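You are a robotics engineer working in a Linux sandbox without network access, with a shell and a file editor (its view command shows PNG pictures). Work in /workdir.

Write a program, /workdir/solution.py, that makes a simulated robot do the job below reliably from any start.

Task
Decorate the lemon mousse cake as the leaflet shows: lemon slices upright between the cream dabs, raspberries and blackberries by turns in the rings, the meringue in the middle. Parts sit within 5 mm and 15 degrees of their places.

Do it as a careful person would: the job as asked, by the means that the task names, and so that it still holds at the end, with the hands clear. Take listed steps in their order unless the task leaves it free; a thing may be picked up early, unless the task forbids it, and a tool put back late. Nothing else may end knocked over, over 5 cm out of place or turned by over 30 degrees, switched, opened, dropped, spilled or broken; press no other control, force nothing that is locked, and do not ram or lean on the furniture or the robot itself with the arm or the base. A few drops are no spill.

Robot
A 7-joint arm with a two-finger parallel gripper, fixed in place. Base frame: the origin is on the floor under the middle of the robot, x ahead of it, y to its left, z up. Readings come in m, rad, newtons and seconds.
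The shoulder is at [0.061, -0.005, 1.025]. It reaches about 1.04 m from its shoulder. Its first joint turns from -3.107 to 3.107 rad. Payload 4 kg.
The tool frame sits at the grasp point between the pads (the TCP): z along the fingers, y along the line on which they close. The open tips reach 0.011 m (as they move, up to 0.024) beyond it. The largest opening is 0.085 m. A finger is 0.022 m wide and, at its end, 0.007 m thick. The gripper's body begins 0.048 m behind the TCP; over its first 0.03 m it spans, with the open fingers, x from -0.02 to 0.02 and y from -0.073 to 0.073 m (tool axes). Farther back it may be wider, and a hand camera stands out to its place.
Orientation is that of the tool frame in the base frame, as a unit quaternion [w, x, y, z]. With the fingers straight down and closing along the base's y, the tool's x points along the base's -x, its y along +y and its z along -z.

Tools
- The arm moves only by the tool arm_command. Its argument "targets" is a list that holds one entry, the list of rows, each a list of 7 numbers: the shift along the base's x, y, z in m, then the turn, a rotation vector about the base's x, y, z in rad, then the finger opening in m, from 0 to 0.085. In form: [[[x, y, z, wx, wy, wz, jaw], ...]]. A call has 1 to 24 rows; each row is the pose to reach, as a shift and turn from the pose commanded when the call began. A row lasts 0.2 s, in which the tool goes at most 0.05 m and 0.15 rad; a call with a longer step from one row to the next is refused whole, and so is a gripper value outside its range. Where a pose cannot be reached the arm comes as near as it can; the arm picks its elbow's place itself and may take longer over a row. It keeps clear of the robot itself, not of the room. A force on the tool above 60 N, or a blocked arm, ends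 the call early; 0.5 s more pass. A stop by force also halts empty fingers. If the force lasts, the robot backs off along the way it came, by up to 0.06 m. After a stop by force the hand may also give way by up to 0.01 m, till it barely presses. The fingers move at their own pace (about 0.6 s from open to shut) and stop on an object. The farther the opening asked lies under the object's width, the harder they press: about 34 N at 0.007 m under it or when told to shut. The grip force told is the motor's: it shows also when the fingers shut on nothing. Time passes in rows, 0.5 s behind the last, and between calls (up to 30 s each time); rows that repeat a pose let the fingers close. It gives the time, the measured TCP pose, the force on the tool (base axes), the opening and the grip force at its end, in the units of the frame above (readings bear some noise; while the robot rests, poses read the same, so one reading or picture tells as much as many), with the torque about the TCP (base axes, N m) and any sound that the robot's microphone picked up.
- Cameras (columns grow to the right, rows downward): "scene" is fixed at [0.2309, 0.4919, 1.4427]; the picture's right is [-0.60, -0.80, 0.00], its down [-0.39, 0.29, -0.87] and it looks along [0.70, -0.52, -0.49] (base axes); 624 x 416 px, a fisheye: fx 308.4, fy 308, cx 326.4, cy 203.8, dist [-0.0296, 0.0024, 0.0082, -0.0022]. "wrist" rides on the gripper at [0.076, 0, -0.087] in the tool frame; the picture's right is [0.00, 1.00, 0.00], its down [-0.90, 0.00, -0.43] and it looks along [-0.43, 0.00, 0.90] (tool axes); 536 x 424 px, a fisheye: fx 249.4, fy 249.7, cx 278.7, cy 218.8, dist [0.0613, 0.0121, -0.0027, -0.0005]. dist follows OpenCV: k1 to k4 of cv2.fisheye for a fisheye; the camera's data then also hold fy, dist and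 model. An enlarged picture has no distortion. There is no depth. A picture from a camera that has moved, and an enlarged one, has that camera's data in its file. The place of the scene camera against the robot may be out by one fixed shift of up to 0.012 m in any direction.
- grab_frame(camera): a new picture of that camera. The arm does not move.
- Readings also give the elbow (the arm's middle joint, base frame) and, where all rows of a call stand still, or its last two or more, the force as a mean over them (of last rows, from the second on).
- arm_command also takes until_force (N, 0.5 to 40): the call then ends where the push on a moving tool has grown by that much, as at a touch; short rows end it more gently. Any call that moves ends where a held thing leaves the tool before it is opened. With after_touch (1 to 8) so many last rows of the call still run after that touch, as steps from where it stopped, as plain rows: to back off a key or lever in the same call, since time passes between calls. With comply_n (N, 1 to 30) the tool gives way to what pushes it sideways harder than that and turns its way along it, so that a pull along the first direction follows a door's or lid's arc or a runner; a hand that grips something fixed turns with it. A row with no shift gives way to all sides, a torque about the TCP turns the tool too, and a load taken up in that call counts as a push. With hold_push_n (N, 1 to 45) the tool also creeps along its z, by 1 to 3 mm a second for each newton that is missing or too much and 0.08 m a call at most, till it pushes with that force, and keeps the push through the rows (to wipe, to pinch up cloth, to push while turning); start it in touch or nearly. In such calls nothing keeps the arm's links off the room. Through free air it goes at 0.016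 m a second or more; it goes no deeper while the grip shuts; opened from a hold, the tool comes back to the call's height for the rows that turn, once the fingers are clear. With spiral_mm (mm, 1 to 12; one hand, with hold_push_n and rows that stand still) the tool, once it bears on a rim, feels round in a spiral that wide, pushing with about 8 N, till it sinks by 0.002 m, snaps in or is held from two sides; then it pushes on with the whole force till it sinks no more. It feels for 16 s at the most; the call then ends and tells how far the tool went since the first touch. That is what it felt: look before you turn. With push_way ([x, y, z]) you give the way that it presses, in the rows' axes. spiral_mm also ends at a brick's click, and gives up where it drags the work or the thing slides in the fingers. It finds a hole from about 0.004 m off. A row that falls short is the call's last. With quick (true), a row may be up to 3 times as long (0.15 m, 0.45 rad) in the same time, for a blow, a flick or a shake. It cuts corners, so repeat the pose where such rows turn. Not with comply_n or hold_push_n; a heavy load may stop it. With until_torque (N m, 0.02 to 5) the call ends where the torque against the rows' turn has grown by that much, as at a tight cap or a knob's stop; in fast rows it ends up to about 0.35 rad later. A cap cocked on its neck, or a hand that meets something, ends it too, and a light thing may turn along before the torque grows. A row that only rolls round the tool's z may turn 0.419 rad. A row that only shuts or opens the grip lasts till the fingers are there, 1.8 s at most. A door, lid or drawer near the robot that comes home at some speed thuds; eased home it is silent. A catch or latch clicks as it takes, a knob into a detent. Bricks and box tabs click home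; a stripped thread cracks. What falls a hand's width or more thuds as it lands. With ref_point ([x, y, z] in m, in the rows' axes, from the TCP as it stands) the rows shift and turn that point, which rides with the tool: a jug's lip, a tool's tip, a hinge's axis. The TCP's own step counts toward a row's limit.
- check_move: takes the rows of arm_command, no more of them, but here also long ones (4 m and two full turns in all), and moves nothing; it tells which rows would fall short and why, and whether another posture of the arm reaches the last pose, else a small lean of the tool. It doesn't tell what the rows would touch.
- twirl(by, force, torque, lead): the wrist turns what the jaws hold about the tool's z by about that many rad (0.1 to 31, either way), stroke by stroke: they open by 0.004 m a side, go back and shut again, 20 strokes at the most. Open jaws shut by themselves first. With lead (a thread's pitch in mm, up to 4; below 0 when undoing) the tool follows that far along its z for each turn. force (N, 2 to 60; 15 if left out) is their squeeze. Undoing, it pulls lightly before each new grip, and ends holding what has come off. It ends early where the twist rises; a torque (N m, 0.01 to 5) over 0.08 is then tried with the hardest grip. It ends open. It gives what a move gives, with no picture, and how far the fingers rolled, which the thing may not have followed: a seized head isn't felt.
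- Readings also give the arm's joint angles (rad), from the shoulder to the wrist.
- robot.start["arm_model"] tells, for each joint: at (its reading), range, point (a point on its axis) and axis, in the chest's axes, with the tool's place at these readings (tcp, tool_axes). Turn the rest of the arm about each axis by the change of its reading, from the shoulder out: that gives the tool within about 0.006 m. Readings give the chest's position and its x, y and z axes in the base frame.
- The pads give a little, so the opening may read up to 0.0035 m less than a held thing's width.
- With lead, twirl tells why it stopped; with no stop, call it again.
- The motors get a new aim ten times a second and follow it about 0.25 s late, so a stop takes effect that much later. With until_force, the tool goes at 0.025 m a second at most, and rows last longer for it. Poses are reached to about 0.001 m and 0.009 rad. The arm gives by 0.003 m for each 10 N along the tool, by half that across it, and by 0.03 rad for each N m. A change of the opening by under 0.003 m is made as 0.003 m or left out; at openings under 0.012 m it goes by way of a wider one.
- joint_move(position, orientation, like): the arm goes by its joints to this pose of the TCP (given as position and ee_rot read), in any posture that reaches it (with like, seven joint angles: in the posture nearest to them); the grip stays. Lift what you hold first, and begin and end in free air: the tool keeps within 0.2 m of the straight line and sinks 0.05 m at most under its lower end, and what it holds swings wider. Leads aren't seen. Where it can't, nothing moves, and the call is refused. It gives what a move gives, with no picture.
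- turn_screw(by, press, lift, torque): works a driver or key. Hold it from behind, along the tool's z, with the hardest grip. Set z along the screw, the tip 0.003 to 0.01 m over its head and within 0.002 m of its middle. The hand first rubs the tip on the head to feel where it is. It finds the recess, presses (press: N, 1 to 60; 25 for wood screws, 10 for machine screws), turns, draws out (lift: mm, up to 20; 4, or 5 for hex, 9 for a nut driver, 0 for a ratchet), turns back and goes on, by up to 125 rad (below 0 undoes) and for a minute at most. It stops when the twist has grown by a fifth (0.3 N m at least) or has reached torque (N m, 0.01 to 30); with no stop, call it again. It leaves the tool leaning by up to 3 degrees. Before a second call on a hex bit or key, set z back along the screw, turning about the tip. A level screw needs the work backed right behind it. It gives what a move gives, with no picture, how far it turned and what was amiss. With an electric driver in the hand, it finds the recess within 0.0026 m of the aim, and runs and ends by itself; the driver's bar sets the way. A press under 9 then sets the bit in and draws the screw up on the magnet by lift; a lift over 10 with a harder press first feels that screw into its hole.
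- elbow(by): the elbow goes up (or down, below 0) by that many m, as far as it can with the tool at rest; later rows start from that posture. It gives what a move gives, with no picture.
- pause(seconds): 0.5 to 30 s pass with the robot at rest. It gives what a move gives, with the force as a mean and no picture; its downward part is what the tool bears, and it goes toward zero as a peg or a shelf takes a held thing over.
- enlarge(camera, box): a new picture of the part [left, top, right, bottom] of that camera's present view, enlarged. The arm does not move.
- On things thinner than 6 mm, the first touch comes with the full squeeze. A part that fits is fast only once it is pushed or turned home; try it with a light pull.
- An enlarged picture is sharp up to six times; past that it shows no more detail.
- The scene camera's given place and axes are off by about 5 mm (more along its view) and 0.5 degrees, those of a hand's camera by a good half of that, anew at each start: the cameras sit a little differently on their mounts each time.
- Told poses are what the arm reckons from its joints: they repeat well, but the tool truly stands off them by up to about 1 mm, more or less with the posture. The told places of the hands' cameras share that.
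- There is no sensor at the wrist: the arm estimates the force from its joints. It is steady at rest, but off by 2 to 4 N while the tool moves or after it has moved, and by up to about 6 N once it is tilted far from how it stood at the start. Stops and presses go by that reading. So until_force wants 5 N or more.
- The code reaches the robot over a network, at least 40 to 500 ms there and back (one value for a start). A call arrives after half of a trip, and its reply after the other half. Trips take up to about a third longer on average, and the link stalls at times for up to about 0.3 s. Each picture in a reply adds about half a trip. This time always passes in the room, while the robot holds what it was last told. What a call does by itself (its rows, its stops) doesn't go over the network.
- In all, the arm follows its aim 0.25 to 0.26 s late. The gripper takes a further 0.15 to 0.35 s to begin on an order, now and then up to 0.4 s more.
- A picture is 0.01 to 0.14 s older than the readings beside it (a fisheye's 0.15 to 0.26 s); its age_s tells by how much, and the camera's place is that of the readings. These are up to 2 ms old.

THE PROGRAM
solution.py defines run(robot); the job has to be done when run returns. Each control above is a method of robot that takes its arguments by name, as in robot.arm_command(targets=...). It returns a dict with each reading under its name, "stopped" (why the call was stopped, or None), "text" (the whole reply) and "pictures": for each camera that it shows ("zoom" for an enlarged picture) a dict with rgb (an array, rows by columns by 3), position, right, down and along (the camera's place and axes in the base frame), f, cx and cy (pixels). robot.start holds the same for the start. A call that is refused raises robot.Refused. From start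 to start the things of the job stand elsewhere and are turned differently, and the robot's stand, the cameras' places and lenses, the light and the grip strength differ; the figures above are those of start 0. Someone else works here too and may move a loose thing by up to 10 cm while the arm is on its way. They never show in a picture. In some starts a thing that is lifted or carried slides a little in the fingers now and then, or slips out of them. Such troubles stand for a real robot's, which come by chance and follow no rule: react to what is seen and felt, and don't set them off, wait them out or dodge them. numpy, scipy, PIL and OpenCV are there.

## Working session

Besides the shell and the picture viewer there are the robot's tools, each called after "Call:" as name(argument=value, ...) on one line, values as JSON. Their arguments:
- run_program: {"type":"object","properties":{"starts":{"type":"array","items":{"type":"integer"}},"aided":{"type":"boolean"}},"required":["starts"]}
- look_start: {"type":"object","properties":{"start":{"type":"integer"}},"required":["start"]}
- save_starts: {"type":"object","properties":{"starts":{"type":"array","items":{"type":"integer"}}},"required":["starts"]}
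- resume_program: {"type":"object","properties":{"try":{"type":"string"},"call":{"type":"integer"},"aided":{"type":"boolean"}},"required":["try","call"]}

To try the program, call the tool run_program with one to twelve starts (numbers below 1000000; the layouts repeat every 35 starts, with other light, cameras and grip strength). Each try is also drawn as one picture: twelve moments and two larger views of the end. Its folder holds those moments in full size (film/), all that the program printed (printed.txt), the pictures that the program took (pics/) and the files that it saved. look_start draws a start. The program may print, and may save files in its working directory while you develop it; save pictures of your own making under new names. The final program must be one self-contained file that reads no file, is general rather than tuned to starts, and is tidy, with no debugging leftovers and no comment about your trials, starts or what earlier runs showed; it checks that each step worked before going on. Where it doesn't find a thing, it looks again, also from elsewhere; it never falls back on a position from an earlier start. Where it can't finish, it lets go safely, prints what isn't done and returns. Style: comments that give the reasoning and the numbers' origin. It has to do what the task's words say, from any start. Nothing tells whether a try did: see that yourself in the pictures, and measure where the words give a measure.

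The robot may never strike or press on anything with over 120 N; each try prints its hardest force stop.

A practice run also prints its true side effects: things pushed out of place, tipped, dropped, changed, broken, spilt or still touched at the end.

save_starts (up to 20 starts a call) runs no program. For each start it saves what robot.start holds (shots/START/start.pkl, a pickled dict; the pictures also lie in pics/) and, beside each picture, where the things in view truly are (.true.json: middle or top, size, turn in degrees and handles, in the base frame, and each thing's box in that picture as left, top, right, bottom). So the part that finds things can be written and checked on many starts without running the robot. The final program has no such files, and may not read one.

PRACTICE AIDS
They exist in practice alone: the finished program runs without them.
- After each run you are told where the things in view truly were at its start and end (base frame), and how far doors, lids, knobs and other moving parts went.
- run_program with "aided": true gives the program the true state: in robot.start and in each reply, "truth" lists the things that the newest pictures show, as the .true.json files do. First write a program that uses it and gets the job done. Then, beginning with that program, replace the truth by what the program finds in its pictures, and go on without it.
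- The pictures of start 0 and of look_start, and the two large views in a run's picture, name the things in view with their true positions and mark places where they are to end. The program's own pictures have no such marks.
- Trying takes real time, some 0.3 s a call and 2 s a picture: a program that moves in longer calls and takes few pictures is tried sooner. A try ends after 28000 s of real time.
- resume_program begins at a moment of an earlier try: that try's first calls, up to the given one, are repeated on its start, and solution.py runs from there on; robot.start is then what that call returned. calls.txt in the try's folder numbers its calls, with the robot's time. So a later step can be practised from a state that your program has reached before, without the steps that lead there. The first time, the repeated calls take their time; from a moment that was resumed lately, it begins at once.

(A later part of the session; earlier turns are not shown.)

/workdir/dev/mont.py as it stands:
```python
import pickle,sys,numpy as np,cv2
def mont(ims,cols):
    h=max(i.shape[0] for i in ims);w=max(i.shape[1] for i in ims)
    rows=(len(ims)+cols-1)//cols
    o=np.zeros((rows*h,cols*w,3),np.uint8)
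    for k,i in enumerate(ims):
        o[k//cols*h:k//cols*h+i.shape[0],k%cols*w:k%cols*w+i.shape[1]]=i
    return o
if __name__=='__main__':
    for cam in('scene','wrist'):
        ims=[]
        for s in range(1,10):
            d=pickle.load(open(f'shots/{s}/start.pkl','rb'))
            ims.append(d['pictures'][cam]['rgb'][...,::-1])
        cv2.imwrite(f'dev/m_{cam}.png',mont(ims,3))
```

```bash
cd /workdir; ls; ls dev; cat dev/base.py; cat dev/qbase.py; cat solution.py | head -120; ls runs | tail -30
```

```text
dev
pics
runs
shots
solution.py
start0
a.png
b.png
base.py
m.py
m_scene.png
m_wrist.png
mont.py
qbase.py
t1.py
t2.py
tab.py
import numpy as np, cv2, json, pickle, time
from scipy.spatial.transform import Rotation as Rot
def q2R(q): return Rot.from_quat([q[1],q[2],q[3],q[0]])
def ori(psi,pitch=0.0):
    # psi: heading of tool x (camera side). pitch>0: fingers point toward camera side
    return Rot.from_euler('z',psi)*Rot.from_euler('y',-pitch)*Rot.from_euler('x',np.pi)
def wrap(a): return (a+np.pi)%(2*np.pi)-np.pi
CAM=np.array([0.076,0,-0.087])
LOG=[]
class Arm:
    def __init__(s,robot):
        s.r=robot; s.take(robot.start); s.jaw=min(0.085,robot.start['grip_width'])
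        x=s.R.apply([1,0,0]); az=np.arctan2(s.p[1],s.p[0]); g=az+s.q[6]
        s.psi=g+wrap(np.arctan2(x[1],x[0])-g); s.pitch=np.arcsin(x[2])
    def take(s,r):
        s.last=r; s.p=np.array(r['position'],float); s.R=q2R(r['ee_rot']); s.q=np.array(r['joint angles'])
    def go(s,p=None,psi=None,pitch=None,jaw=None,step=0.04,rstep=0.14,hold=0,**kw):
        p=s.p if p is None else np.array(p,float); jaw=s.jaw if jaw is None else jaw
        az=np.arctan2(p[1],p[0])
        psi=s.psi if psi is None else az+wrap(psi-az); pitch=s.pitch if pitch is None else pitch
        p0,a0,b0=s.p.copy(),s.psi,s.pitch
        n=max(1,int(np.ceil(max(np.linalg.norm(p-p0)/step,np.hypot(psi-a0,pitch-b0)/rstep))))
        done=0
        while done<n:
            m=min(20,n-done); rows=[]
            for i in range(done+1,done+m+1):
                t=i/n
                rows.append([*(p0+(p-p0)*t-s.p),*(ori(a0+(psi-a0)*t,b0+(pitch-b0)*t)*s.R.inv()).as_rotvec(),jaw])
            rows+=[rows[-1]]*hold
            s.take(s.r.arm_command(targets=[[[float(x) for x in r] for r in rows]],**kw))
            done+=m
            if s.last['stopped']:
                print('stopped',s.last['stopped']); break
        s.psi,s.pitch,s.jaw=psi,pitch,jaw
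        e=(ori(psi,pitch)*s.R.inv()).as_rotvec()
        print('go t=%.1f'%s.last['clock'],np.round(p,4),'psi %.2f pitch %.2f'%(psi,pitch),'err',np.round((s.p-p)*1e3,1),np.round(e,3),'q',np.round(s.q,2),'w',s.last['grip_width'],s.last['grip_force'],s.last['contact_force'],[l for l in s.last['text'].split('\n') if ':' not in l or 'reach' in l])
        return s.last
    def aim(s,T,d,psi,pitch,off=0.0,**kw):
        R=ori(psi,pitch); ang=0.446+off
        v=R.apply([-np.sin(ang),0,np.cos(ang)])
        return s.go(np.array(T)-d*v-R.apply(CAM),psi,pitch,**kw)
    def frame(s):
        r=s.r.grab_frame(camera='wrist'); s.cam=r['pictures']['wrist']; s.rec(r,'wrist'); return r
    def rec(s,r,k):
        LOG.append(dict(pic=r['pictures'][k],p=s.p,R=s.R.as_matrix(),truth=r.get('truth'),w=s.last['grip_width']))
    def zoom(s,T,rad):
        c=s.r.start['pictures']['wrist']; R0=q2R(s.r.start['ee_rot'])
        dR=s.R*R0.inv(); pos=s.p+dR.apply(c['position']-np.array(s.r.start['position']))
        A=dR.apply(np.array([c['right'],c['down'],c['along']])); v=A@(np.array(T)-pos)
        th=np.arctan2(np.hypot(v[0],v[1]),v[2]); k=c['dist']; td=th*(1+k[0]*th**2+k[1]*th**4)
        u=c['cx']+c['f']*td*v[0]/np.hypot(v[0],v[1]); w=c['cy']+c['f']*td*v[1]/np.hypot(v[0],v[1])
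        h=c['f']*rad/np.linalg.norm(v)
        r=s.r.enlarge(camera='wrist',box=[int(max(0,u-h)),int(max(0,w-h)),int(min(536,u+h)),int(min(424,w+h))]); s.rec(r,'zoom'); return r
def save(): pickle.dump(LOG,open('log.pkl','wb'))
import numpy as np, cv2, json, pickle, time
from scipy.spatial.transform import Rotation as Rot
def q2R(q): return Rot.from_quat([q[1],q[2],q[3],q[0]])
def ori(psi,pitch=0.0):
    # psi: heading of tool x (camera side). pitch>0: fingers point toward camera side
    return Rot.from_euler('z',psi)*Rot.from_euler('y',-pitch)*Rot.from_euler('x',np.pi)
def wrap(a): return (a+np.pi)%(2*np.pi)-np.pi
CAM=np.array([0.076,0,-0.087])
LOG=[]
class Arm:
    def __init__(s,robot):
        s.r=robot; s.take(robot.start); s.jaw=min(0.085,robot.start['grip_width'])
        x=s.R.apply([1,0,0]); az=np.arctan2(s.p[1],s.p[0]); g=az+s.q[6]
        s.psi=g+wrap(np.arctan2(x[1],x[0])-g); s.pitch=np.arcsin(x[2])
    def take(s,r):
        s.last=r; s.p=np.array(r['position'],float); s.R=q2R(r['ee_rot']); s.q=np.array(r['joint angles'])
    def go(s,p=None,psi=None,pitch=None,jaw=None,step=0.04,rstep=0.14,hold=0,**kw):
        p=s.p if p is None else np.array(p,float); jaw=s.jaw if jaw is None else jaw
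        az=np.arctan2(p[1],p[0])
        psi=s.psi if psi is None else az+wrap(psi-az); pitch=s.pitch if pitch is None else pitch
        p0,a0,b0=s.p.copy(),s.psi,s.pitch
        n=max(1,int(np.ceil(max(np.linalg.norm(p-p0)/step,np.hypot(psi-a0,pitch-b0)/rstep))))
        done=0
        while done<n:
            m=min(20,n-done); rows=[]
            for i in range(done+1,done+m+1):
                t=i/n
                rows.append([*(p0+(p-p0)*t-s.p),*(ori(a0+(psi-a0)*t,b0+(pitch-b0)*t)*s.R.inv()).as_rotvec(),jaw])
            rows+=[rows[-1]]*hold
            s.take(s.r.arm_command(targets=[[[float(x) for x in r] for r in rows]],**kw))
            done+=m
            if s.last['stopped']:
                say('   STOPPED',s.last['clock'],s.last['stopped'][:50]); break
        s.psi,s.pitch,s.jaw=psi,pitch,jaw
        e=(ori(psi,pitch)*s.R.inv()).as_rotvec()
        pass
        return s.last
    def aim(s,T,d,psi,pitch,off=0.0,**kw):
        R=ori(psi,pitch); ang=0.446+off
        v=R.apply([-np.sin(ang),0,np.cos(ang)])
        return s.go(np.array(T)-d*v-R.apply(CAM),psi,pitch,**kw)
    def frame(s):
        r=s.r.grab_frame(camera='wrist'); s.cam=r['pictures']['wrist']; s.rec(r,'wrist'); return r
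    def rec(s,r,k):
        LOG.append(dict(pic=r['pictures'][k],p=s.p,R=s.R.as_matrix(),truth=r.get('truth'),w=s.last['grip_width']))
    def zoom(s,T,rad):
        c=s.r.start['pictures']['wrist']; R0=q2R(s.r.start['ee_rot'])
        dR=s.R*R0.inv(); pos=s.p+dR.apply(c['position']-np.array(s.r.start['position']))
        A=dR.apply(np.array([c['right'],c['down'],c['along']])); v=A@(np.array(T)-pos)
        th=np.arctan2(np.hypot(v[0],v[1]),v[2]); k=c['dist']; td=th*(1+k[0]*th**2+k[1]*th**4)
        u=c['cx']+c['f']*td*v[0]/np.hypot(v[0],v[1]); w=c['cy']+c['f']*td*v[1]/np.hypot(v[0],v[1])
        h=c['f']*rad/np.linalg.norm(v)
        r=s.r.enlarge(camera='wrist',box=[int(max(0,u-h)),int(max(0,w-h)),int(min(536,u+h)),int(min(424,w+h))]); s.rec(r,'zoom'); return r
def save(): pickle.dump(LOG,open('log.pkl','wb'))
OUT=[]
def say(*a): OUT.append(' '.join(str(x) for x in a))
def run(robot):
    try: main(robot)
    finally: save(); open('out.txt','w').write('\n'.join(OUT)+'\n')
import numpy as np, cv2, json, pickle, time
from scipy.spatial.transform import Rotation as Rot
def q2R(q): return Rot.from_quat([q[1],q[2],q[3],q[0]])
def ori(psi,pitch=0.0):
    # psi: heading of tool x (camera side). pitch>0: fingers point toward camera side
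    return Rot.from_euler('z',psi)*Rot.from_euler('y',-pitch)*Rot.from_euler('x',np.pi)
def wrap(a): return (a+np.pi)%(2*np.pi)-np.pi
CAM=np.array([0.076,0,-0.087])
LOG=[]
class Arm:
    def __init__(s,robot):
        s.r=robot; s.take(robot.start); s.jaw=min(0.085,robot.start['grip_width'])
        x=s.R.apply([1,0,0]); az=np.arctan2(s.p[1],s.p[0]); g=az+s.q[6]
        s.psi=g+wrap(np.arctan2(x[1],x[0])-g); s.pitch=np.arcsin(x[2])
    def take(s,r):
        s.last=r; s.p=np.array(r['position'],float); s.R=q2R(r['ee_rot']); s.q=np.array(r['joint angles'])
    def go(s,p=None,psi=None,pitch=None,jaw=None,step=0.04,rstep=0.14,hold=0,**kw):
        p=s.p if p is None else np.array(p,float); jaw=s.jaw if jaw is None else jaw
        az=np.arctan2(p[1],p[0])
        psi=s.psi if psi is None else az+wrap(psi-az); pitch=s.pitch if pitch is None else pitch
        p0,a0,b0=s.p.copy(),s.psi,s.pitch
        n=max(1,int(np.ceil(max(np.linalg.norm(p-p0)/step,np.hypot(psi-a0,pitch-b0)/rstep))))
        done=0
        while done<n:
            m=min(20,n-done); rows=[]
            for i in range(done+1,done+m+1):
                t=i/n
                rows.append([*(p0+(p-p0)*t-s.p),*(ori(a0+(psi-a0)*t,b0+(pitch-b0)*t)*s.R.inv()).as_rotvec(),jaw])
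            rows+=[rows[-1]]*hold
            s.take(s.r.arm_command(targets=[[[float(x) for x in r] for r in rows]],**kw))
            done+=m
            if s.last['stopped']:
                say('   STOPPED',s.last['clock'],s.last['stopped'][:50]); break
        s.psi,s.pitch,s.jaw=psi,pitch,jaw
        e=(ori(psi,pitch)*s.R.inv()).as_rotvec()
        pass
        return s.last
    def aim(s,T,d,psi,pitch,off=0.0,**kw):
        R=ori(psi,pitch); ang=0.446+off
        v=R.apply([-np.sin(ang),0,np.cos(ang)])
        return s.go(np.array(T)-d*v-R.apply(CAM),psi,pitch,**kw)
    def frame(s):
        r=s.r.grab_frame(camera='wrist'); s.cam=r['pictures']['wrist']; s.rec(r,'wrist'); return r
    def rec(s,r,k):
        LOG.append(dict(pic=r['pictures'][k],p=s.p,R=s.R.as_matrix(),truth=r.get('truth'),w=s.last['grip_width']))
    def zoom(s,T,rad):
        c=s.r.start['pictures']['wrist']; R0=q2R(s.r.start['ee_rot'])
        dR=s.R*R0.inv(); pos=s.p+dR.apply(c['position']-np.array(s.r.start['position']))
        A=dR.apply(np.array([c['right'],c['down'],c['along']])); v=A@(np.array(T)-pos)
        th=np.arctan2(np.hypot(v[0],v[1]),v[2]); k=c['dist']; td=th*(1+k[0]*th**2+k[1]*th**4)
        u=c['cx']+c['f']*td*v[0]/np.hypot(v[0],v[1]); w=c['cy']+c['f']*td*v[1]/np.hypot(v[0],v[1])
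        h=c['f']*rad/np.linalg.norm(v)
        r=s.r.enlarge(camera='wrist',box=[int(max(0,u-h)),int(max(0,w-h)),int(min(536,u+h)),int(min(424,w+h))]); s.rec(r,'zoom'); return r
def save(): pickle.dump(LOG,open('log.pkl','wb'))
OUT=[]
def say(*a): OUT.append(' '.join(str(x) for x in a))
def run(robot):
    try: main(robot)
    finally: save(); open('out.txt','w').write('\n'.join(OUT)+'\n')
def main(robot):
    a=Arm(robot); az=0.65
    def g(*js):
        r=robot.arm_command(targets=[[[0,0,0,0,0,0,j] for j in js]]); a.take(r); a.jaw=js[-1]; return r
    def test(seq):
        for j in seq[:-1]: r0=g(j)
        r=g(seq[-1]); r2=robot.pause(seconds=0.6)
        ev=r['grip_force']>8 or r['stopped'] or abs(r['grip_width']-r2['grip_width'])>0.0008
        return '%.1f>%.1f/%.1f%s'%(r0['grip_width']*1e3,r['grip_width']*1e3,r['grip_force'],('!%.1f/%.1f(%.1fs)'%(r2['grip_width']*1e3,r2['grip_force'],r['clock']-r0['clock'])) if ev else ''),ev
    a.go([0.45*np.cos(az),0.45*np.sin(az),1.07],az,0)
    a.aim([0.6*np.cos(az),0.6*np.sin(az),0.74],0.45,az,0.3); th=a.frame()['truth']
    C=np.array([t for t in th if 'mousse' in t['name']][0]['centre'])
    ns=0
    for t in th:
        P=np.array(t['centre']); n=t['name']; z=np.arctan2(P[1],P[0]); r=np.hypot(*P[:2]); h=t['size'][2]/2
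        if n=='lemon slice':
            ns+=1
            if ns>3: continue
            y=np.radians(t['yaw']); psi=y if np.cos(y-az)>0 else y+np.pi; pit=0; dz=0.001
            prot=[[0.016,0.0050]]*3+[[0.016,0.0046]]*3+[[0.016,0.0042]]*2
        elif n.endswith('berry'):
            if t['tilt']>5 or np.linalg.norm(P[:2]-C[:2])<0.18 or r>0.78: continue
            psi=z; pit=0; dz=0.006-h
            prot=[[.03,.0226,.0192]]*2+[[.03,.0192]]*2+[[.03,.0226,.0187]]*2+[[.03,.0187]]*2
        elif 'meringue' in n:
            psi=z; pit=0.45; dz=-0.007; prot=[[.042,.0335,.030]]*2+[[.042,.030]]*2+[[.042,.0335,.0294]]*2+[[.042,.0294]]*2
        else: continue
        off=ori(psi,pit).apply([0,0,-0.024])+[0,0,dz]
        a.go([*(P+off)[:2],0.88],psi,pit,jaw=prot[0][0]); a.go(P+off+[0,0,0.04]); a.go(P+off,step=0.015,hold=2); a.go(P+off,hold=1)
        o=[]
        for p in prot:
            s,ev=test(p); o.append(s)
            if ev and 'slice' not in n: break
        say(n[:7],*o); g(prot[0][0]); a.go([*a.p[:2],0.88])
002_start1
004_start3
005_start0
006_start0
007_start0
008_start5
009_start1
009_start10
009_start2
009_start4
009_start6
009_start7
009_start8
009_start9
010_start10
010_start2
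011_start1
011_start2
011_start41
011_start9
```

View /workdir/start0/pics/000_wrist.png

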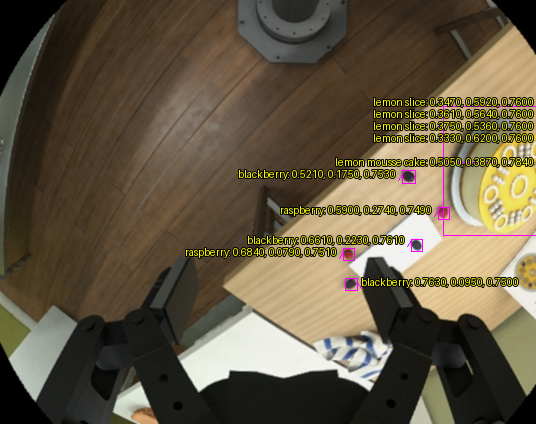

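View /workdir/start0/pics/000_scene.png

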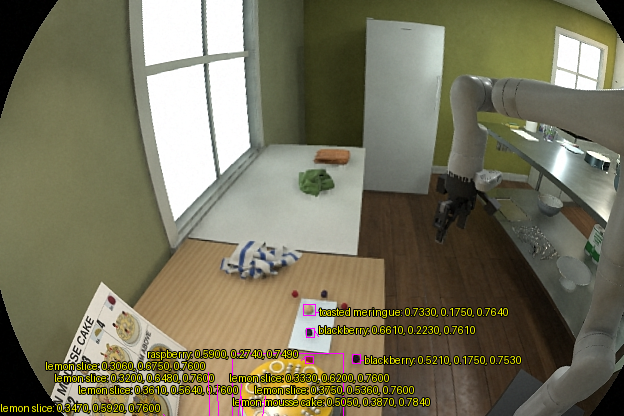

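```bash
cd /workdir; cat dev/m.py dev/tab.py; python dev/tab.py 2>&1 | head -60; for d in runs/005_start0 runs/006_start0 runs/007_start0 runs/009_start2; do echo $d; ls $d/pics | grep png | tr '\n' ' '; echo; done
```

```text
import sys,cv2
sys.path.insert(0,'/workdir/dev')
from mont import mont
out=sys.argv[1];cols=int(sys.argv[2])
cv2.imwrite(out,mont([cv2.imread(f) for f in sys.argv[3:]],cols))
import json,pickle,numpy as np
for s in range(35):
    th={}
    for c in('scene','wrist'):
        for t in json.load(open(f'shots/{s}/pics/000_{c}.true.json'))['things']:
            th[(t['name'],tuple(t['centre']))]=t
    d=pickle.load(open(f'shots/{s}/start.pkl','rb'))
    th=list(th.values())
    cake=[t for t in th if 'cake' in t['name']]
    sl=[t for t in th if 'slice' in t['name']]
    be=[t for t in th if 'berry' in t['name']]
    ot=[t for t in th if t not in cake+sl+be]
    print(s,'tcp',np.round(d['position'],2),'cake',[(t['centre'],t['yaw'],t['size'][0]) for t in cake],'sl',len(sl),np.round(np.mean([t['centre'] for t in sl],0),3) if sl else '',sl[0]['yaw'] if sl else '',[(t['name'][:4],t['centre']) for t in ot])
    print('     ',' '.join(f"{t['name'][0]}({t['centre'][0]:.2f},{t['centre'][1]:.2f},{t['centre'][2]:.3f},{t['tilt']})" for t in be))
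0 tcp [ 0.49 -0.06  1.07] cake [([0.505, 0.387, 0.784], -46.0, 0.233)] sl 6 [0.34  0.606 0.76 ] -154.0 [('toas', [0.733, 0.175, 0.764])]
      r(0.59,0.27,0.749,122) b(0.76,0.10,0.750,90) r(0.68,0.08,0.751,0) b(0.52,0.17,0.753,0) b(0.66,0.22,0.761,0)
1 tcp [0.15 0.34 1.1 ] cake [([0.585, 0.345, 0.784], -34.0, 0.233)] sl 7 [0.373 0.501 0.758] -135.0 [('toas', [0.811, 0.093, 0.764])]
      r(0.73,0.14,0.758,0) b(0.66,0.10,0.753,0) r(0.84,0.05,0.751,0) b(0.64,0.14,0.753,0) r(0.88,0.10,0.751,0) b(0.73,0.21,0.760,0)
2 tcp [ 0.51 -0.12  1.02] cake [([0.54, 0.275, 0.784], 32.0, 0.233)] sl 6 [0.356 0.478 0.76 ] -142.0 [('toas', [0.769, 0.069, 0.764])]
      r(0.71,0.11,0.759,0) b(0.77,0.14,0.750,90) r(0.74,0.17,0.750,90) b(0.60,0.10,0.753,0) r(0.68,0.14,0.759,0) b(0.64,0.06,0.753,0) c(0.72,0.08,0.744,0)
3 tcp [0.31 0.34 1.05] cake [([0.591, 0.334, 0.784], -47.0, 0.233)] sl 7 [0.375 0.5   0.758] -162.0 [('toas', [0.843, 0.11, 0.764])]
      r(0.71,0.12,0.759,0) b(0.80,0.20,0.750,90) r(0.88,0.10,0.759,0) r(0.63,0.14,0.751,0) b(0.77,0.00,0.753,0)
4 tcp [0.06 0.47 1.04] cake [([0.496, 0.388, 0.784], -51.0, 0.233)] sl 7 [0.279 0.544 0.758] -122.0 [('toas', [0.739, 0.187, 0.764])]
      r(0.70,0.07,0.751,0) b(0.59,0.25,0.753,0) r(0.62,0.20,0.758,0) b(0.82,0.15,0.750,90) r(0.68,0.13,0.758,0) b(0.77,0.14,0.760,0)
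5 tcp [ 0.44 -0.14  1.07] cake [([0.543, 0.237, 0.784], -45.0, 0.233)] sl 6 [0.311 0.432 0.76 ] -148.0 [('toas', [0.733, 0.033, 0.764])]
      r(0.68,0.04,0.759,0) b(0.65,-0.02,0.750,90) r(0.80,0.04,0.751,0) b(0.75,-0.04,0.750,90) r(0.58,0.05,0.751,0) b(0.71,0.08,0.761,0) c(0.68,0.05,0.744,0)
6 tcp [0.13 0.44 1.05] cake [([0.474, 0.367, 0.784], 155.0, 0.233)] sl 7 [0.256 0.519 0.758] -134.0 [('toas', [0.686, 0.144, 0.764])]
      r(0.60,0.20,0.759,0) b(0.65,0.19,0.761,0) r(0.73,0.17,0.751,0) b(0.67,0.07,0.761,0) r(0.59,0.10,0.751,0) b(0.65,0.26,0.750,90)
7 tcp [0.35 0.3  1.02] cake [([0.514, 0.18, 0.784], -35.0, 0.233)] sl 7 [0.338 0.395 0.758] -135.0 [('toas', [0.769, -0.002, 0.764])]
      r(0.69,-0.01,0.759,0) b(0.65,0.07,0.761,0) r(0.69,-0.07,0.751,0) b(0.67,0.14,0.750,90) b(0.73,0.10,0.753,0)
8 tcp [ 0.46 -0.    1.05] cake [([0.581, 0.4, 0.784], -35.0, 0.233)] sl 6 [0.409 0.606 0.76 ] -144.0 [('toas', [0.804, 0.175, 0.764])]
      r(0.70,0.14,0.751,0) b(0.64,0.20,0.753,0) r(0.73,0.29,0.759,0) b(0.78,0.06,0.753,0) r(0.86,0.19,0.751,0) b(0.67,0.28,0.750,118)
9 tcp [0.34 0.31 1.09] cake [([0.513, 0.43, 0.784], -143.0, 0.233)] sl 7 [0.303 0.571 0.758] -135.0 [('toas', [0.733, 0.175, 0.764])]
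      r(0.60,0.23,0.759,0) b(0.68,0.31,0.753,0) r(0.68,0.16,0.759,0) b(0.64,0.12,0.753,0) r(0.64,0.21,0.759,0) b(0.68,0.08,0.750,90)
10 tcp [0.31 0.3  1.12] cake [([0.413, 0.457, 0.784], -43.0, 0.233)] sl 6 [0.197 0.607 0.76 ] -135.0 [('toas', [0.625, 0.205, 0.764])]
      r(0.66,0.13,0.750,90) b(0.61,0.30,0.753,0) r(0.64,0.27,0.751,0) b(0.50,0.22,0.760,0) r(0.55,0.28,0.758,0) b(0.71,0.20,0.753,0)
11 tcp [ 0.52 -0.08  1.04] cake [([0.536, 0.303, 0.784], -61.0, 0.233)] sl 6 [0.338 0.465 0.76 ] -135.0 [('toas', [0.773, 0.075, 0.764])]
      r(0.69,0.14,0.759,0) b(0.73,-0.04,0.750,90) r(0.63,0.14,0.751,0) b(0.75,0.03,0.761,0) r(0.69,0.20,0.751,0) b(0.67,0.07,0.761,0) c(0.72,0.08,0.744,0)
12 tcp [0.45 0.07 1.06] cake [([0.524, 0.327, 0.784], -47.0, 0.233)] sl 6 [0.331 0.529 0.76 ] -128.0 [('toas', [0.784, 0.135, 0.764])]
      r(0.74,0.18,0.759,0) b(0.74,0.03,0.753,0) r(0.80,0.05,0.750,90) b(0.69,0.15,0.761,0) r(0.66,0.10,0.751,0) b(0.72,0.26,0.760,0) c(0.74,0.15,0.744,0)
13 tcp [ 0.46 -0.01  1.11] cake [([0.53, 0.381, 0.784], -40.0, 0.233)] sl 6 [0.366 0.564 0.76 ] -136.0 [('toas', [0.804, 0.175, 0.764])]
      r(0.73,0.10,0.751,0) r(0.74,0.28,0.758,0) b(0.83,0.14,0.760,0) r(0.77,0.15,0.758,0) b(0.68,0.16,0.753,0)
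14 tcp [0.04 0.46 1.05] cake [([0.494, 0.382, 0.784], -62.0, 0.233)] sl 7 [0.329 0.594 0.758] -131.0 [('toas', [0.751, 0.177, 0.764])]
      r(0.66,0.24,0.759,0) b(0.60,0.18,0.753,0) r(0.81,0.13,0.750,90) b(0.68,0.34,0.750,90)
15 tcp [0.45 0.11 1.11] cake [([0.572, 0.296, 0.784], -55.0, 0.233)] sl 6 [0.373 0.501 0.76 ] -135.0 [('toas', [0.827, 0.096, 0.764])]
      r(0.75,0.19,0.758,0) b(0.72,0.04,0.753,0) r(0.66,0.11,0.751,0) b(0.76,0.01,0.753,0) r(0.79,0.18,0.758,0) b(0.79,0.13,0.760,0)
16 tcp [0.52 0.14 1.09] cake [([0.528, 0.454, 0.784], -50.0, 0.233)] sl 6 [0.338 0.607 0.76 ] -135.0 [('toas', [0.802, 0.214, 0.764])]
      r(0.72,0.12,0.751,0) b(0.67,0.17,0.753,0) r(0.79,0.25,0.758,0) b(0.60,0.25,0.753,0) r(0.85,0.20,0.758,0) b(0.64,0.20,0.753,0) c(0.76,0.23,0.744,0)
17 tcp [0.17 0.43 1.03] cake [([0.476, 0.443, 0.784], 148.0, 0.233)] sl 7 [0.286 0.619 0.758] -142.0 [('toas', [0.733, 0.245, 0.764])]
      r(0.70,0.35,0.750,90) b(0.58,0.31,0.750,90) r(0.79,0.20,0.750,90) b(0.68,0.15,0.753,0) r(0.80,0.26,0.751,0) b(0.66,0.25,0.761,0)
18 tcp [0.44 0.18 1.12] cake [([0.427, 0.413, 0.784], -43.0, 0.233)] sl 6 [0.316 0.651 0.76 ] -145.0 [('toas', [0.711, 0.218, 0.764])]
      r(0.59,0.25,0.758,0) b(0.56,0.20,0.753,0) r(0.66,0.11,0.751,0) b(0.63,0.28,0.760,0) r(0.69,0.27,0.758,0) b(0.56,0.29,0.753,0) c(0.66,0.23,0.744,0)
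19 tcp [0.44 0.33 1.08] cake [([0.521, 0.465, 0.784], -47.0, 0.233)] sl 6 [0.3   0.638 0.76 ] -130.0 [('toas', [0.772, 0.281, 0.764])]
      r(0.61,0.24,0.750,90) b(0.63,0.21,0.753,0) r(0.63,0.31,0.759,0) b(0.81,0.22,0.750,90) r(0.69,0.15,0.751,0) b(0.70,0.30,0.761,0) c(0.71,0.27,0.744,0)
20 tcp [0.09 0.37 1.11] cake [([0.541, 0.342, 0.784], -47.0, 0.233)] sl 6 [0.338 0.465 0.76 ] -135.0 [('toas', [0.769, 0.069, 0.764])]
      r(0.75,0.17,0.751,0) b(0.73,-0.04,0.753,0) r(0.61,0.13,0.751,0) b(0.81,0.10,0.753,0) r(0.66,0.04,0.751,0) b(0.68,0.11,0.760,0)
21 tcp [0.42 0.18 1.12] cake [([0.555, 0.335, 0.784], -41.0, 0.233)] sl 6 [0.337 0.461 0.76 ] -131.0 [('toas', [0.788, 0.077, 0.764])]
      r(0.73,-0.04,0.751,0) b(0.72,0.24,0.753,0) r(0.76,0.13,0.758,0) b(0.77,0.03,0.760,0) r(0.69,-0.00,0.751,0) b(0.83,0.06,0.760,0)
22 tcp [ 0.51 -0.06  1.04] cake [([0.494, 0.339, 0.784], -34.0, 0.233)] sl 6 [0.287 0.481 0.76 ] -135.0 [('toas', [0.733, 0.104, 0.764])]
      r(0.59,0.16,0.759,0) b(0.68,0.23,0.753,0) r(0.81,0.06,0.749,122) b(0.75,0.15,0.753,0) r(0.69,0.00,0.751,0) b(0.64,0.21,0.761,0) c(0.68,0.12,0.744,0)
23 tcp [0.21 0.42 1.07] cake [([0.476, 0.414, 0.784], -36.0, 0.233)] sl 7 [0.272 0.609 0.758] -125.0 [('toas', [0.691, 0.23, 0.764])]
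      r(0.72,0.17,0.758,0) b(0.54,0.24,0.754,17) r(0.58,0.18,0.751,0) b(0.66,0.14,0.761,0) r(0.69,0.12,0.751,0) b(0.66,0.19,0.761,0)
24 tcp [ 0.44 -0.13  1.09] cake [([0.483, 0.242, 0.784], -58.0, 0.233)] sl 6 [0.318 0.444 0.76 ] -137.0 [('toas', [0.733, 0.033, 0.764])]
      b(0.56,0.07,0.753,0) r(0.62,0.01,0.750,90) b(0.61,0.10,0.761,0) r(0.73,-0.07,0.750,90) b(0.80,0.04,0.753,0)
25 tcp [0.3  0.29 1.11] cake [([0.544, 0.251, 0.784], -48.0, 0.233)] sl 7 [0.341 0.394 0.758] -145.0 [('toas', [0.769, -0.002, 0.764])]
      r(0.82,-0.06,0.749,122) b(0.70,0.03,0.761,0) r(0.72,-0.03,0.759,0) b(0.59,0.03,0.753,0) r(0.90,-0.01,0.751,0) b(0.65,-0.02,0.753,0)
26 tcp [0.47 0.28 1.07] cake [([0.54, 0.357, 0.784], -44.0, 0.233)] sl 7 [0.295 0.493 0.758] -133.0 [('toas', [0.743, 0.109, 0.764])]
      r(0.61,0.16,0.759,0) b(0.74,0.19,0.750,90) r(0.79,0.05,0.750,90) b(0.69,0.14,0.761,0) r(0.70,-0.00,0.751,0) b(0.66,0.24,0.753,0) c(0.69,0.12,0.744,0)
27 tcp [0.15 0.44 1.06] cake [([0.49, 0.32, 0.784], -59.0, 0.233)] sl 7 [0.311 0.507 0.758] -129.0 [('toas', [0.774, 0.11, 0.764])]
      r(0.66,0.17,0.758,0) b(0.71,0.00,0.753,0) r(0.74,0.06,0.758,0) b(0.63,0.21,0.753,0) r(0.71,0.21,0.758,0) b(0.74,0.18,0.760,0)
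28 tcp [0.31 0.34 1.07] cake [([0.496, 0.383, 0.784], -105.0, 0.233)] sl 7 [0.303 0.571 0.758] -135.0 [('toas', [0.733, 0.175, 0.764])]
      r(0.69,0.25,0.759,0) b(0.69,0.30,0.750,90) r(0.79,0.13,0.750,90) b(0.66,0.17,0.761,0) b(0.77,0.22,0.753,0)
29 tcp [ 0.46 -0.01  1.06] cake [([0.5, 0.313, 0.784], -49.0, 0.233)] sl 6 [0.288 0.485 0.76 ] -122.0 [('toas', [0.724, 0.089, 0.764])]
      r(0.71,0.20,0.751,0) b(0.80,0.10,0.753,0) r(0.60,0.18,0.750,90) b(0.67,0.13,0.761,0) r(0.76,0.15,0.751,0) b(0.69,0.16,0.761,0) c(0.68,0.10,0.744,0)
runs/005_start0
000_scene.png 000_wrist.png 004_wrist.png 006_wrist.png 009_wrist.png 010_zoom.png 014_wrist.png 015_zoom.png 020_wrist.png 021_zoom.png 025_zoom.png 026_zoom.png 033_zoom.png 035_zoom.png 039_zoom.png 041_zoom.png 045_zoom.png 047_zoom.png 051_zoom.png 053_zoom.png 057_zoom.png 059_zoom.png 
runs/006_start0
000_scene.png 000_wrist.png 005_zoom.png 006_zoom.png 008_zoom.png 011_zoom.png 015_zoom.png 019_zoom.png 024_zoom.png 028_zoom.png 033_zoom.png 036_zoom.png 040_zoom.png 042_zoom.png 046_zoom.png 051_zoom.png 054_zoom.png 057_zoom.png 060_zoom.png 063_zoom.png 069_zoom.png 074_zoom.png 077_zoom.png 080_zoom.png 083_zoom.png 
runs/007_start0
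000_scene.png 000_wrist.png 050_zoom.png 054_zoom.png 064_zoom.png 068_zoom.png 079_zoom.png 082_zoom.png 093_zoom.png 096_zoom.png 107_zoom.png 111_zoom.png 118_zoom.png 148_zoom.png 155_zoom.png 195_zoom.png 202_zoom.png 235_zoom.png 
runs/009_start2
000_scene.png 000_wrist.png 005_wrist.png 009_zoom.png 014_zoom.png 016_zoom.png 018_wrist.png 023_zoom.png 028_zoom.png 030_zoom.png 036_zoom.png 040_zoom.png 045_zoom.png 047_zoom.png 053_zoom.png 057_zoom.png 062_zoom.png 065_zoom.png 071_zoom.png 074_zoom.png 079_zoom.png 082_zoom.png 088_zoom.png 091_zoom.png 096_zoom.png 099_zoom.png 105_zoom.png 108_zoom.png 113_zoom.png 116_zoom.png 121_zoom.png 125_zoom.png 129_zoom.png 132_zoom.png 133_wrist.png 137_zoom.png 142_zoom.png 144_zoom.png 145_wrist.png 150_zoom.png 154_zoom.png 156_zoom.png 157_wrist.png 162_zoom.png 166_zoom.png 168_zoom.png 169_wrist.png 
```

```bash
cd /workdir; python - <<'E'
import pickle
L=pickle.load(open('runs/009_start2/log.pkl','rb'))
print(len(L)); 
for k,v in L[0]['pic'].items():
    if k!='rgb': print(k,v)
for t in L[0]['truth']: print(t)
print(L[1]['pic'].keys())
s=pickle.load(open('shots/3/start.pkl','rb'))
print(s.keys()); print(s['arm_model']); print(s['text'])
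E
python dev/m.py dev/a.png 3 runs/009_start{1,2,4,6,7,8}/pics/*wrist.png 2>&1 | tail -1; ls runs/009_start2/pics
```

```text
45
position [0.5305 0.4021 1.1851]
right [ 6.071e-01 -7.947e-01  6.000e-04]
down [-0.7864 -0.6006  0.1436]
along [-0.1138 -0.0877 -0.9897]
f 249.4
cx 278.7
cy 218.8
fy 249.7
dist [ 0.0613  0.0121 -0.0027 -0.0005]
model fisheye
age_s 0.212
{'name': 'lemon mousse cake', 'centre': [0.54, 0.275, 0.784], 'size': [0.233, 0.233, 0.088], 'yaw': 32.0, 'tilt': 0, 'foot_top_z': [0.74, 0.828]}
{'name': 'lemon slice', 'centre': [0.403, 0.417, 0.76], 'size': [0.05, 0.005, 0.025], 'yaw': -142.0, 'tilt': 0, 'foot_top_z': [0.748, 0.773]}
{'name': 'lemon slice', 'centre': [0.384, 0.442, 0.76], 'size': [0.05, 0.005, 0.025], 'yaw': -142.0, 'tilt': 0, 'foot_top_z': [0.748, 0.773]}
{'name': 'lemon slice', 'centre': [0.365, 0.466, 0.76], 'size': [0.05, 0.005, 0.025], 'yaw': -142.0, 'tilt': 0, 'foot_top_z': [0.748, 0.773]}
{'name': 'lemon slice', 'centre': [0.346, 0.491, 0.76], 'size': [0.05, 0.005, 0.025], 'yaw': -142.0, 'tilt': 0, 'foot_top_z': [0.748, 0.773]}
{'name': 'lemon slice', 'centre': [0.327, 0.515, 0.76], 'size': [0.05, 0.005, 0.025], 'yaw': -142.0, 'tilt': 0, 'foot_top_z': [0.748, 0.773]}
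{'name': 'lemon slice', 'centre': [0.308, 0.54, 0.76], 'size': [0.05, 0.005, 0.025], 'yaw': -142.0, 'tilt': 0, 'foot_top_z': [0.748, 0.773]}
{'name': 'raspberry', 'centre': [0.713, 0.11, 0.759], 'size': [0.02, 0.02, 0.021], 'yaw': -176.0, 'tilt': 0, 'foot_top_z': [0.748, 0.769]}
{'name': 'blackberry', 'centre': [0.774, 0.143, 0.75], 'size': [0.02, 0.02, 0.025], 'yaw': 138.0, 'tilt': 90, 'foot_top_z': [0.738, 0.762]}
{'name': 'raspberry', 'centre': [0.741, 0.171, 0.75], 'size': [0.02, 0.02, 0.021], 'yaw': 135.0, 'tilt': 90, 'foot_top_z': [0.738, 0.762]}
{'name': 'blackberry', 'centre': [0.599, 0.095, 0.753], 'size': [0.02, 0.02, 0.025], 'yaw': -43.0, 'tilt': 0, 'foot_top_z': [0.74, 0.765]}
{'name': 'raspberry', 'centre': [0.68, 0.145, 0.759], 'size': [0.02, 0.02, 0.021], 'yaw': -150.0, 'tilt': 0, 'foot_top_z': [0.748, 0.769]}
{'name': 'blackberry', 'centre': [0.636, 0.062, 0.753], 'size': [0.02, 0.02, 0.025], 'yaw': -166.0, 'tilt': 0, 'foot_top_z': [0.74, 0.765]}
{'name': 'toasted meringue', 'centre': [0.769, 0.069, 0.764], 'size': [0.031, 0.031, 0.032], 'yaw': 135.0, 'tilt': 0, 'foot_top_z': [0.748, 0.78]}
{'name': 'fruit slice rack', 'centre': [0.355, 0.478, 0.748], 'size': [0.19, 0.08, 0.016], 'yaw': -52.0, 'tilt': 0, 'foot_top_z': [0.74, 0.756]}
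{'name': 'cake leaflet', 'centre': [0.774, 0.564, 0.873], 'size': [0.42, 0.193, 0.265], 'yaw': -64.0, 'tilt': 0, 'foot_top_z': [0.74, 1.005]}
dict_keys(['position', 'right', 'down', 'along', 'f', 'cx', 'cy', 'age_s', 'rgb'])
dict_keys(['stopped', 'text', 'clock', 'position', 'ee_rot', 'contact_force', 'ft_torque', 'grip_width', 'grip_force', 'joint angles', 'elbow', 'chest position', 'chest axes', 'pictures', 'arm_model'])
{'at': [0.917, 0.27821, -0.01484, 1.52559, 0.00384, 1.3364, 2.20889], 'range': [[-3.05433, 3.05433], [-2.19911, 2.19911], [-3.05433, 3.05433], [0.03491, 2.53073], [-3.05433, 3.05433], [-2.04204, 2.04204], [-3.05433, 3.05433]], 'point': [[0.06, 0.0, -0.1284], [0.0643, -0.0033, 0.0], [0.1045, 0.0387, 0.2023], [0.1345, 0.0884, 0.4046], [0.2502, 0.255, 0.3565], [0.3115, 0.3379, 0.332], [0.3115, 0.3382, 0.1646]], 'axis': [[0.0, 0.0, 1.0], [-0.7938, 0.6082, 0.0], [-0.167, -0.218, -0.9616], [-0.8024, 0.5968, 0.0041], [-0.5799, -0.7813, 0.2309], [-0.8029, 0.5961, 0.0004], [-0.0006, -0.0014, 1.0]], 'slides': [False, False, False, False, False, False, False], 'tcp': [0.3116, 0.3384, 0.0225], 'tool_axes': [[-1.0, 0.0004, -0.0006], [0.0004, 1.0, 0.0014], [0.0006, 0.0014, -1.0]]}
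clock: 0.0
position: [0.3114, 0.3384, 1.0473]
ee_rot: [0.0, 0.0, 1.0, 0.001]
contact_force: [0.0, 0.0, 0.0]
ft_torque: [0.0, 0.0, 0.0]
grip_width: 0.0851
grip_force: 0.0
joint angles: [0.916, 0.278, -0.014, 1.525, 0.003, 1.337, 2.21]
elbow: [0.1339, 0.0879, 1.4289]
chest position: [-0.0002, -0.0, 1.0249]
chest axes: [[1.0, 0.0, 0.0], [0.0, 1.0, 0.0], [0.0, 0.0, 1.0]]
000_scene.json
000_scene.png
000_wrist.json
000_wrist.png
005_wrist.json
005_wrist.png
009_zoom.json
009_zoom.png
014_zoom.json
014_zoom.png
016_zoom.json
016_zoom.png
018_wrist.json
018_wrist.png
023_zoom.json
023_zoom.png
028_zoom.json
028_zoom.png
030_zoom.json
030_zoom.png
036_zoom.json
036_zoom.png
040_zoom.json
040_zoom.png
045_zoom.json
045_zoom.png
047_zoom.json
047_zoom.png
053_zoom.json
053_zoom.png
057_zoom.json
057_zoom.png
062_zoom.json
062_zoom.png
065_zoom.json
065_zoom.png
071_zoom.json
071_zoom.png
074_zoom.json
074_zoom.png
079_zoom.json
079_zoom.png
082_zoom.json
082_zoom.png
088_zoom.json
088_zoom.png
091_zoom.json
091_zoom.png
096_zoom.json
096_zoom.png
099_zoom.json
099_zoom.png
105_zoom.json
105_zoom.png
108_zoom.json
108_zoom.png
113_zoom.json
113_zoom.png
116_zoom.json
116_zoom.png
121_zoom.json
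121_zoom.png
125_zoom.json
125_zoom.png
129_zoom.json
129_zoom.png
132_zoom.json
132_zoom.png
133_wrist.json
133_wrist.png
137_zoom.json
137_zoom.png
142_zoom.json
142_zoom.png
144_zoom.json
144_zoom.png
145_wrist.json
145_wrist.png
150_zoom.json
150_zoom.png
154_zoom.json
154_zoom.png
156_zoom.json
156_zoom.png
157_wrist.json
157_wrist.png
162_zoom.json
162_zoom.png
166_zoom.json
166_zoom.png
168_zoom.json
168_zoom.png
169_wrist.json
169_wrist.png
```

```bash
cd /workdir; cat dev/mont.py; F=""; for s in 1 2 4 6 7 8; do F="$F $(ls runs/009_start$s/pics/*wrist.png | sed -n 2p)"; done; python dev/m.py dev/a.png 3 $F; python dev/m.py dev/b.png 4 $(ls runs/005_start0/pics/*zoom.png | head -12)
```

```text
import pickle,sys,numpy as np,cv2
def mont(ims,cols):
    h=max(i.shape[0] for i in ims);w=max(i.shape[1] for i in ims)
    rows=(len(ims)+cols-1)//cols
    o=np.zeros((rows*h,cols*w,3),np.uint8)
    for k,i in enumerate(ims):
        o[k//cols*h:k//cols*h+i.shape[0],k%cols*w:k%cols*w+i.shape[1]]=i
    return o
if __name__=='__main__':
    for cam in('scene','wrist'):
        ims=[]
        for s in range(1,10):
            d=pickle.load(open(f'shots/{s}/start.pkl','rb'))
            ims.append(d['pictures'][cam]['rgb'][...,::-1])
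        cv2.imwrite(f'dev/m_{cam}.png',mont(ims,3))
```

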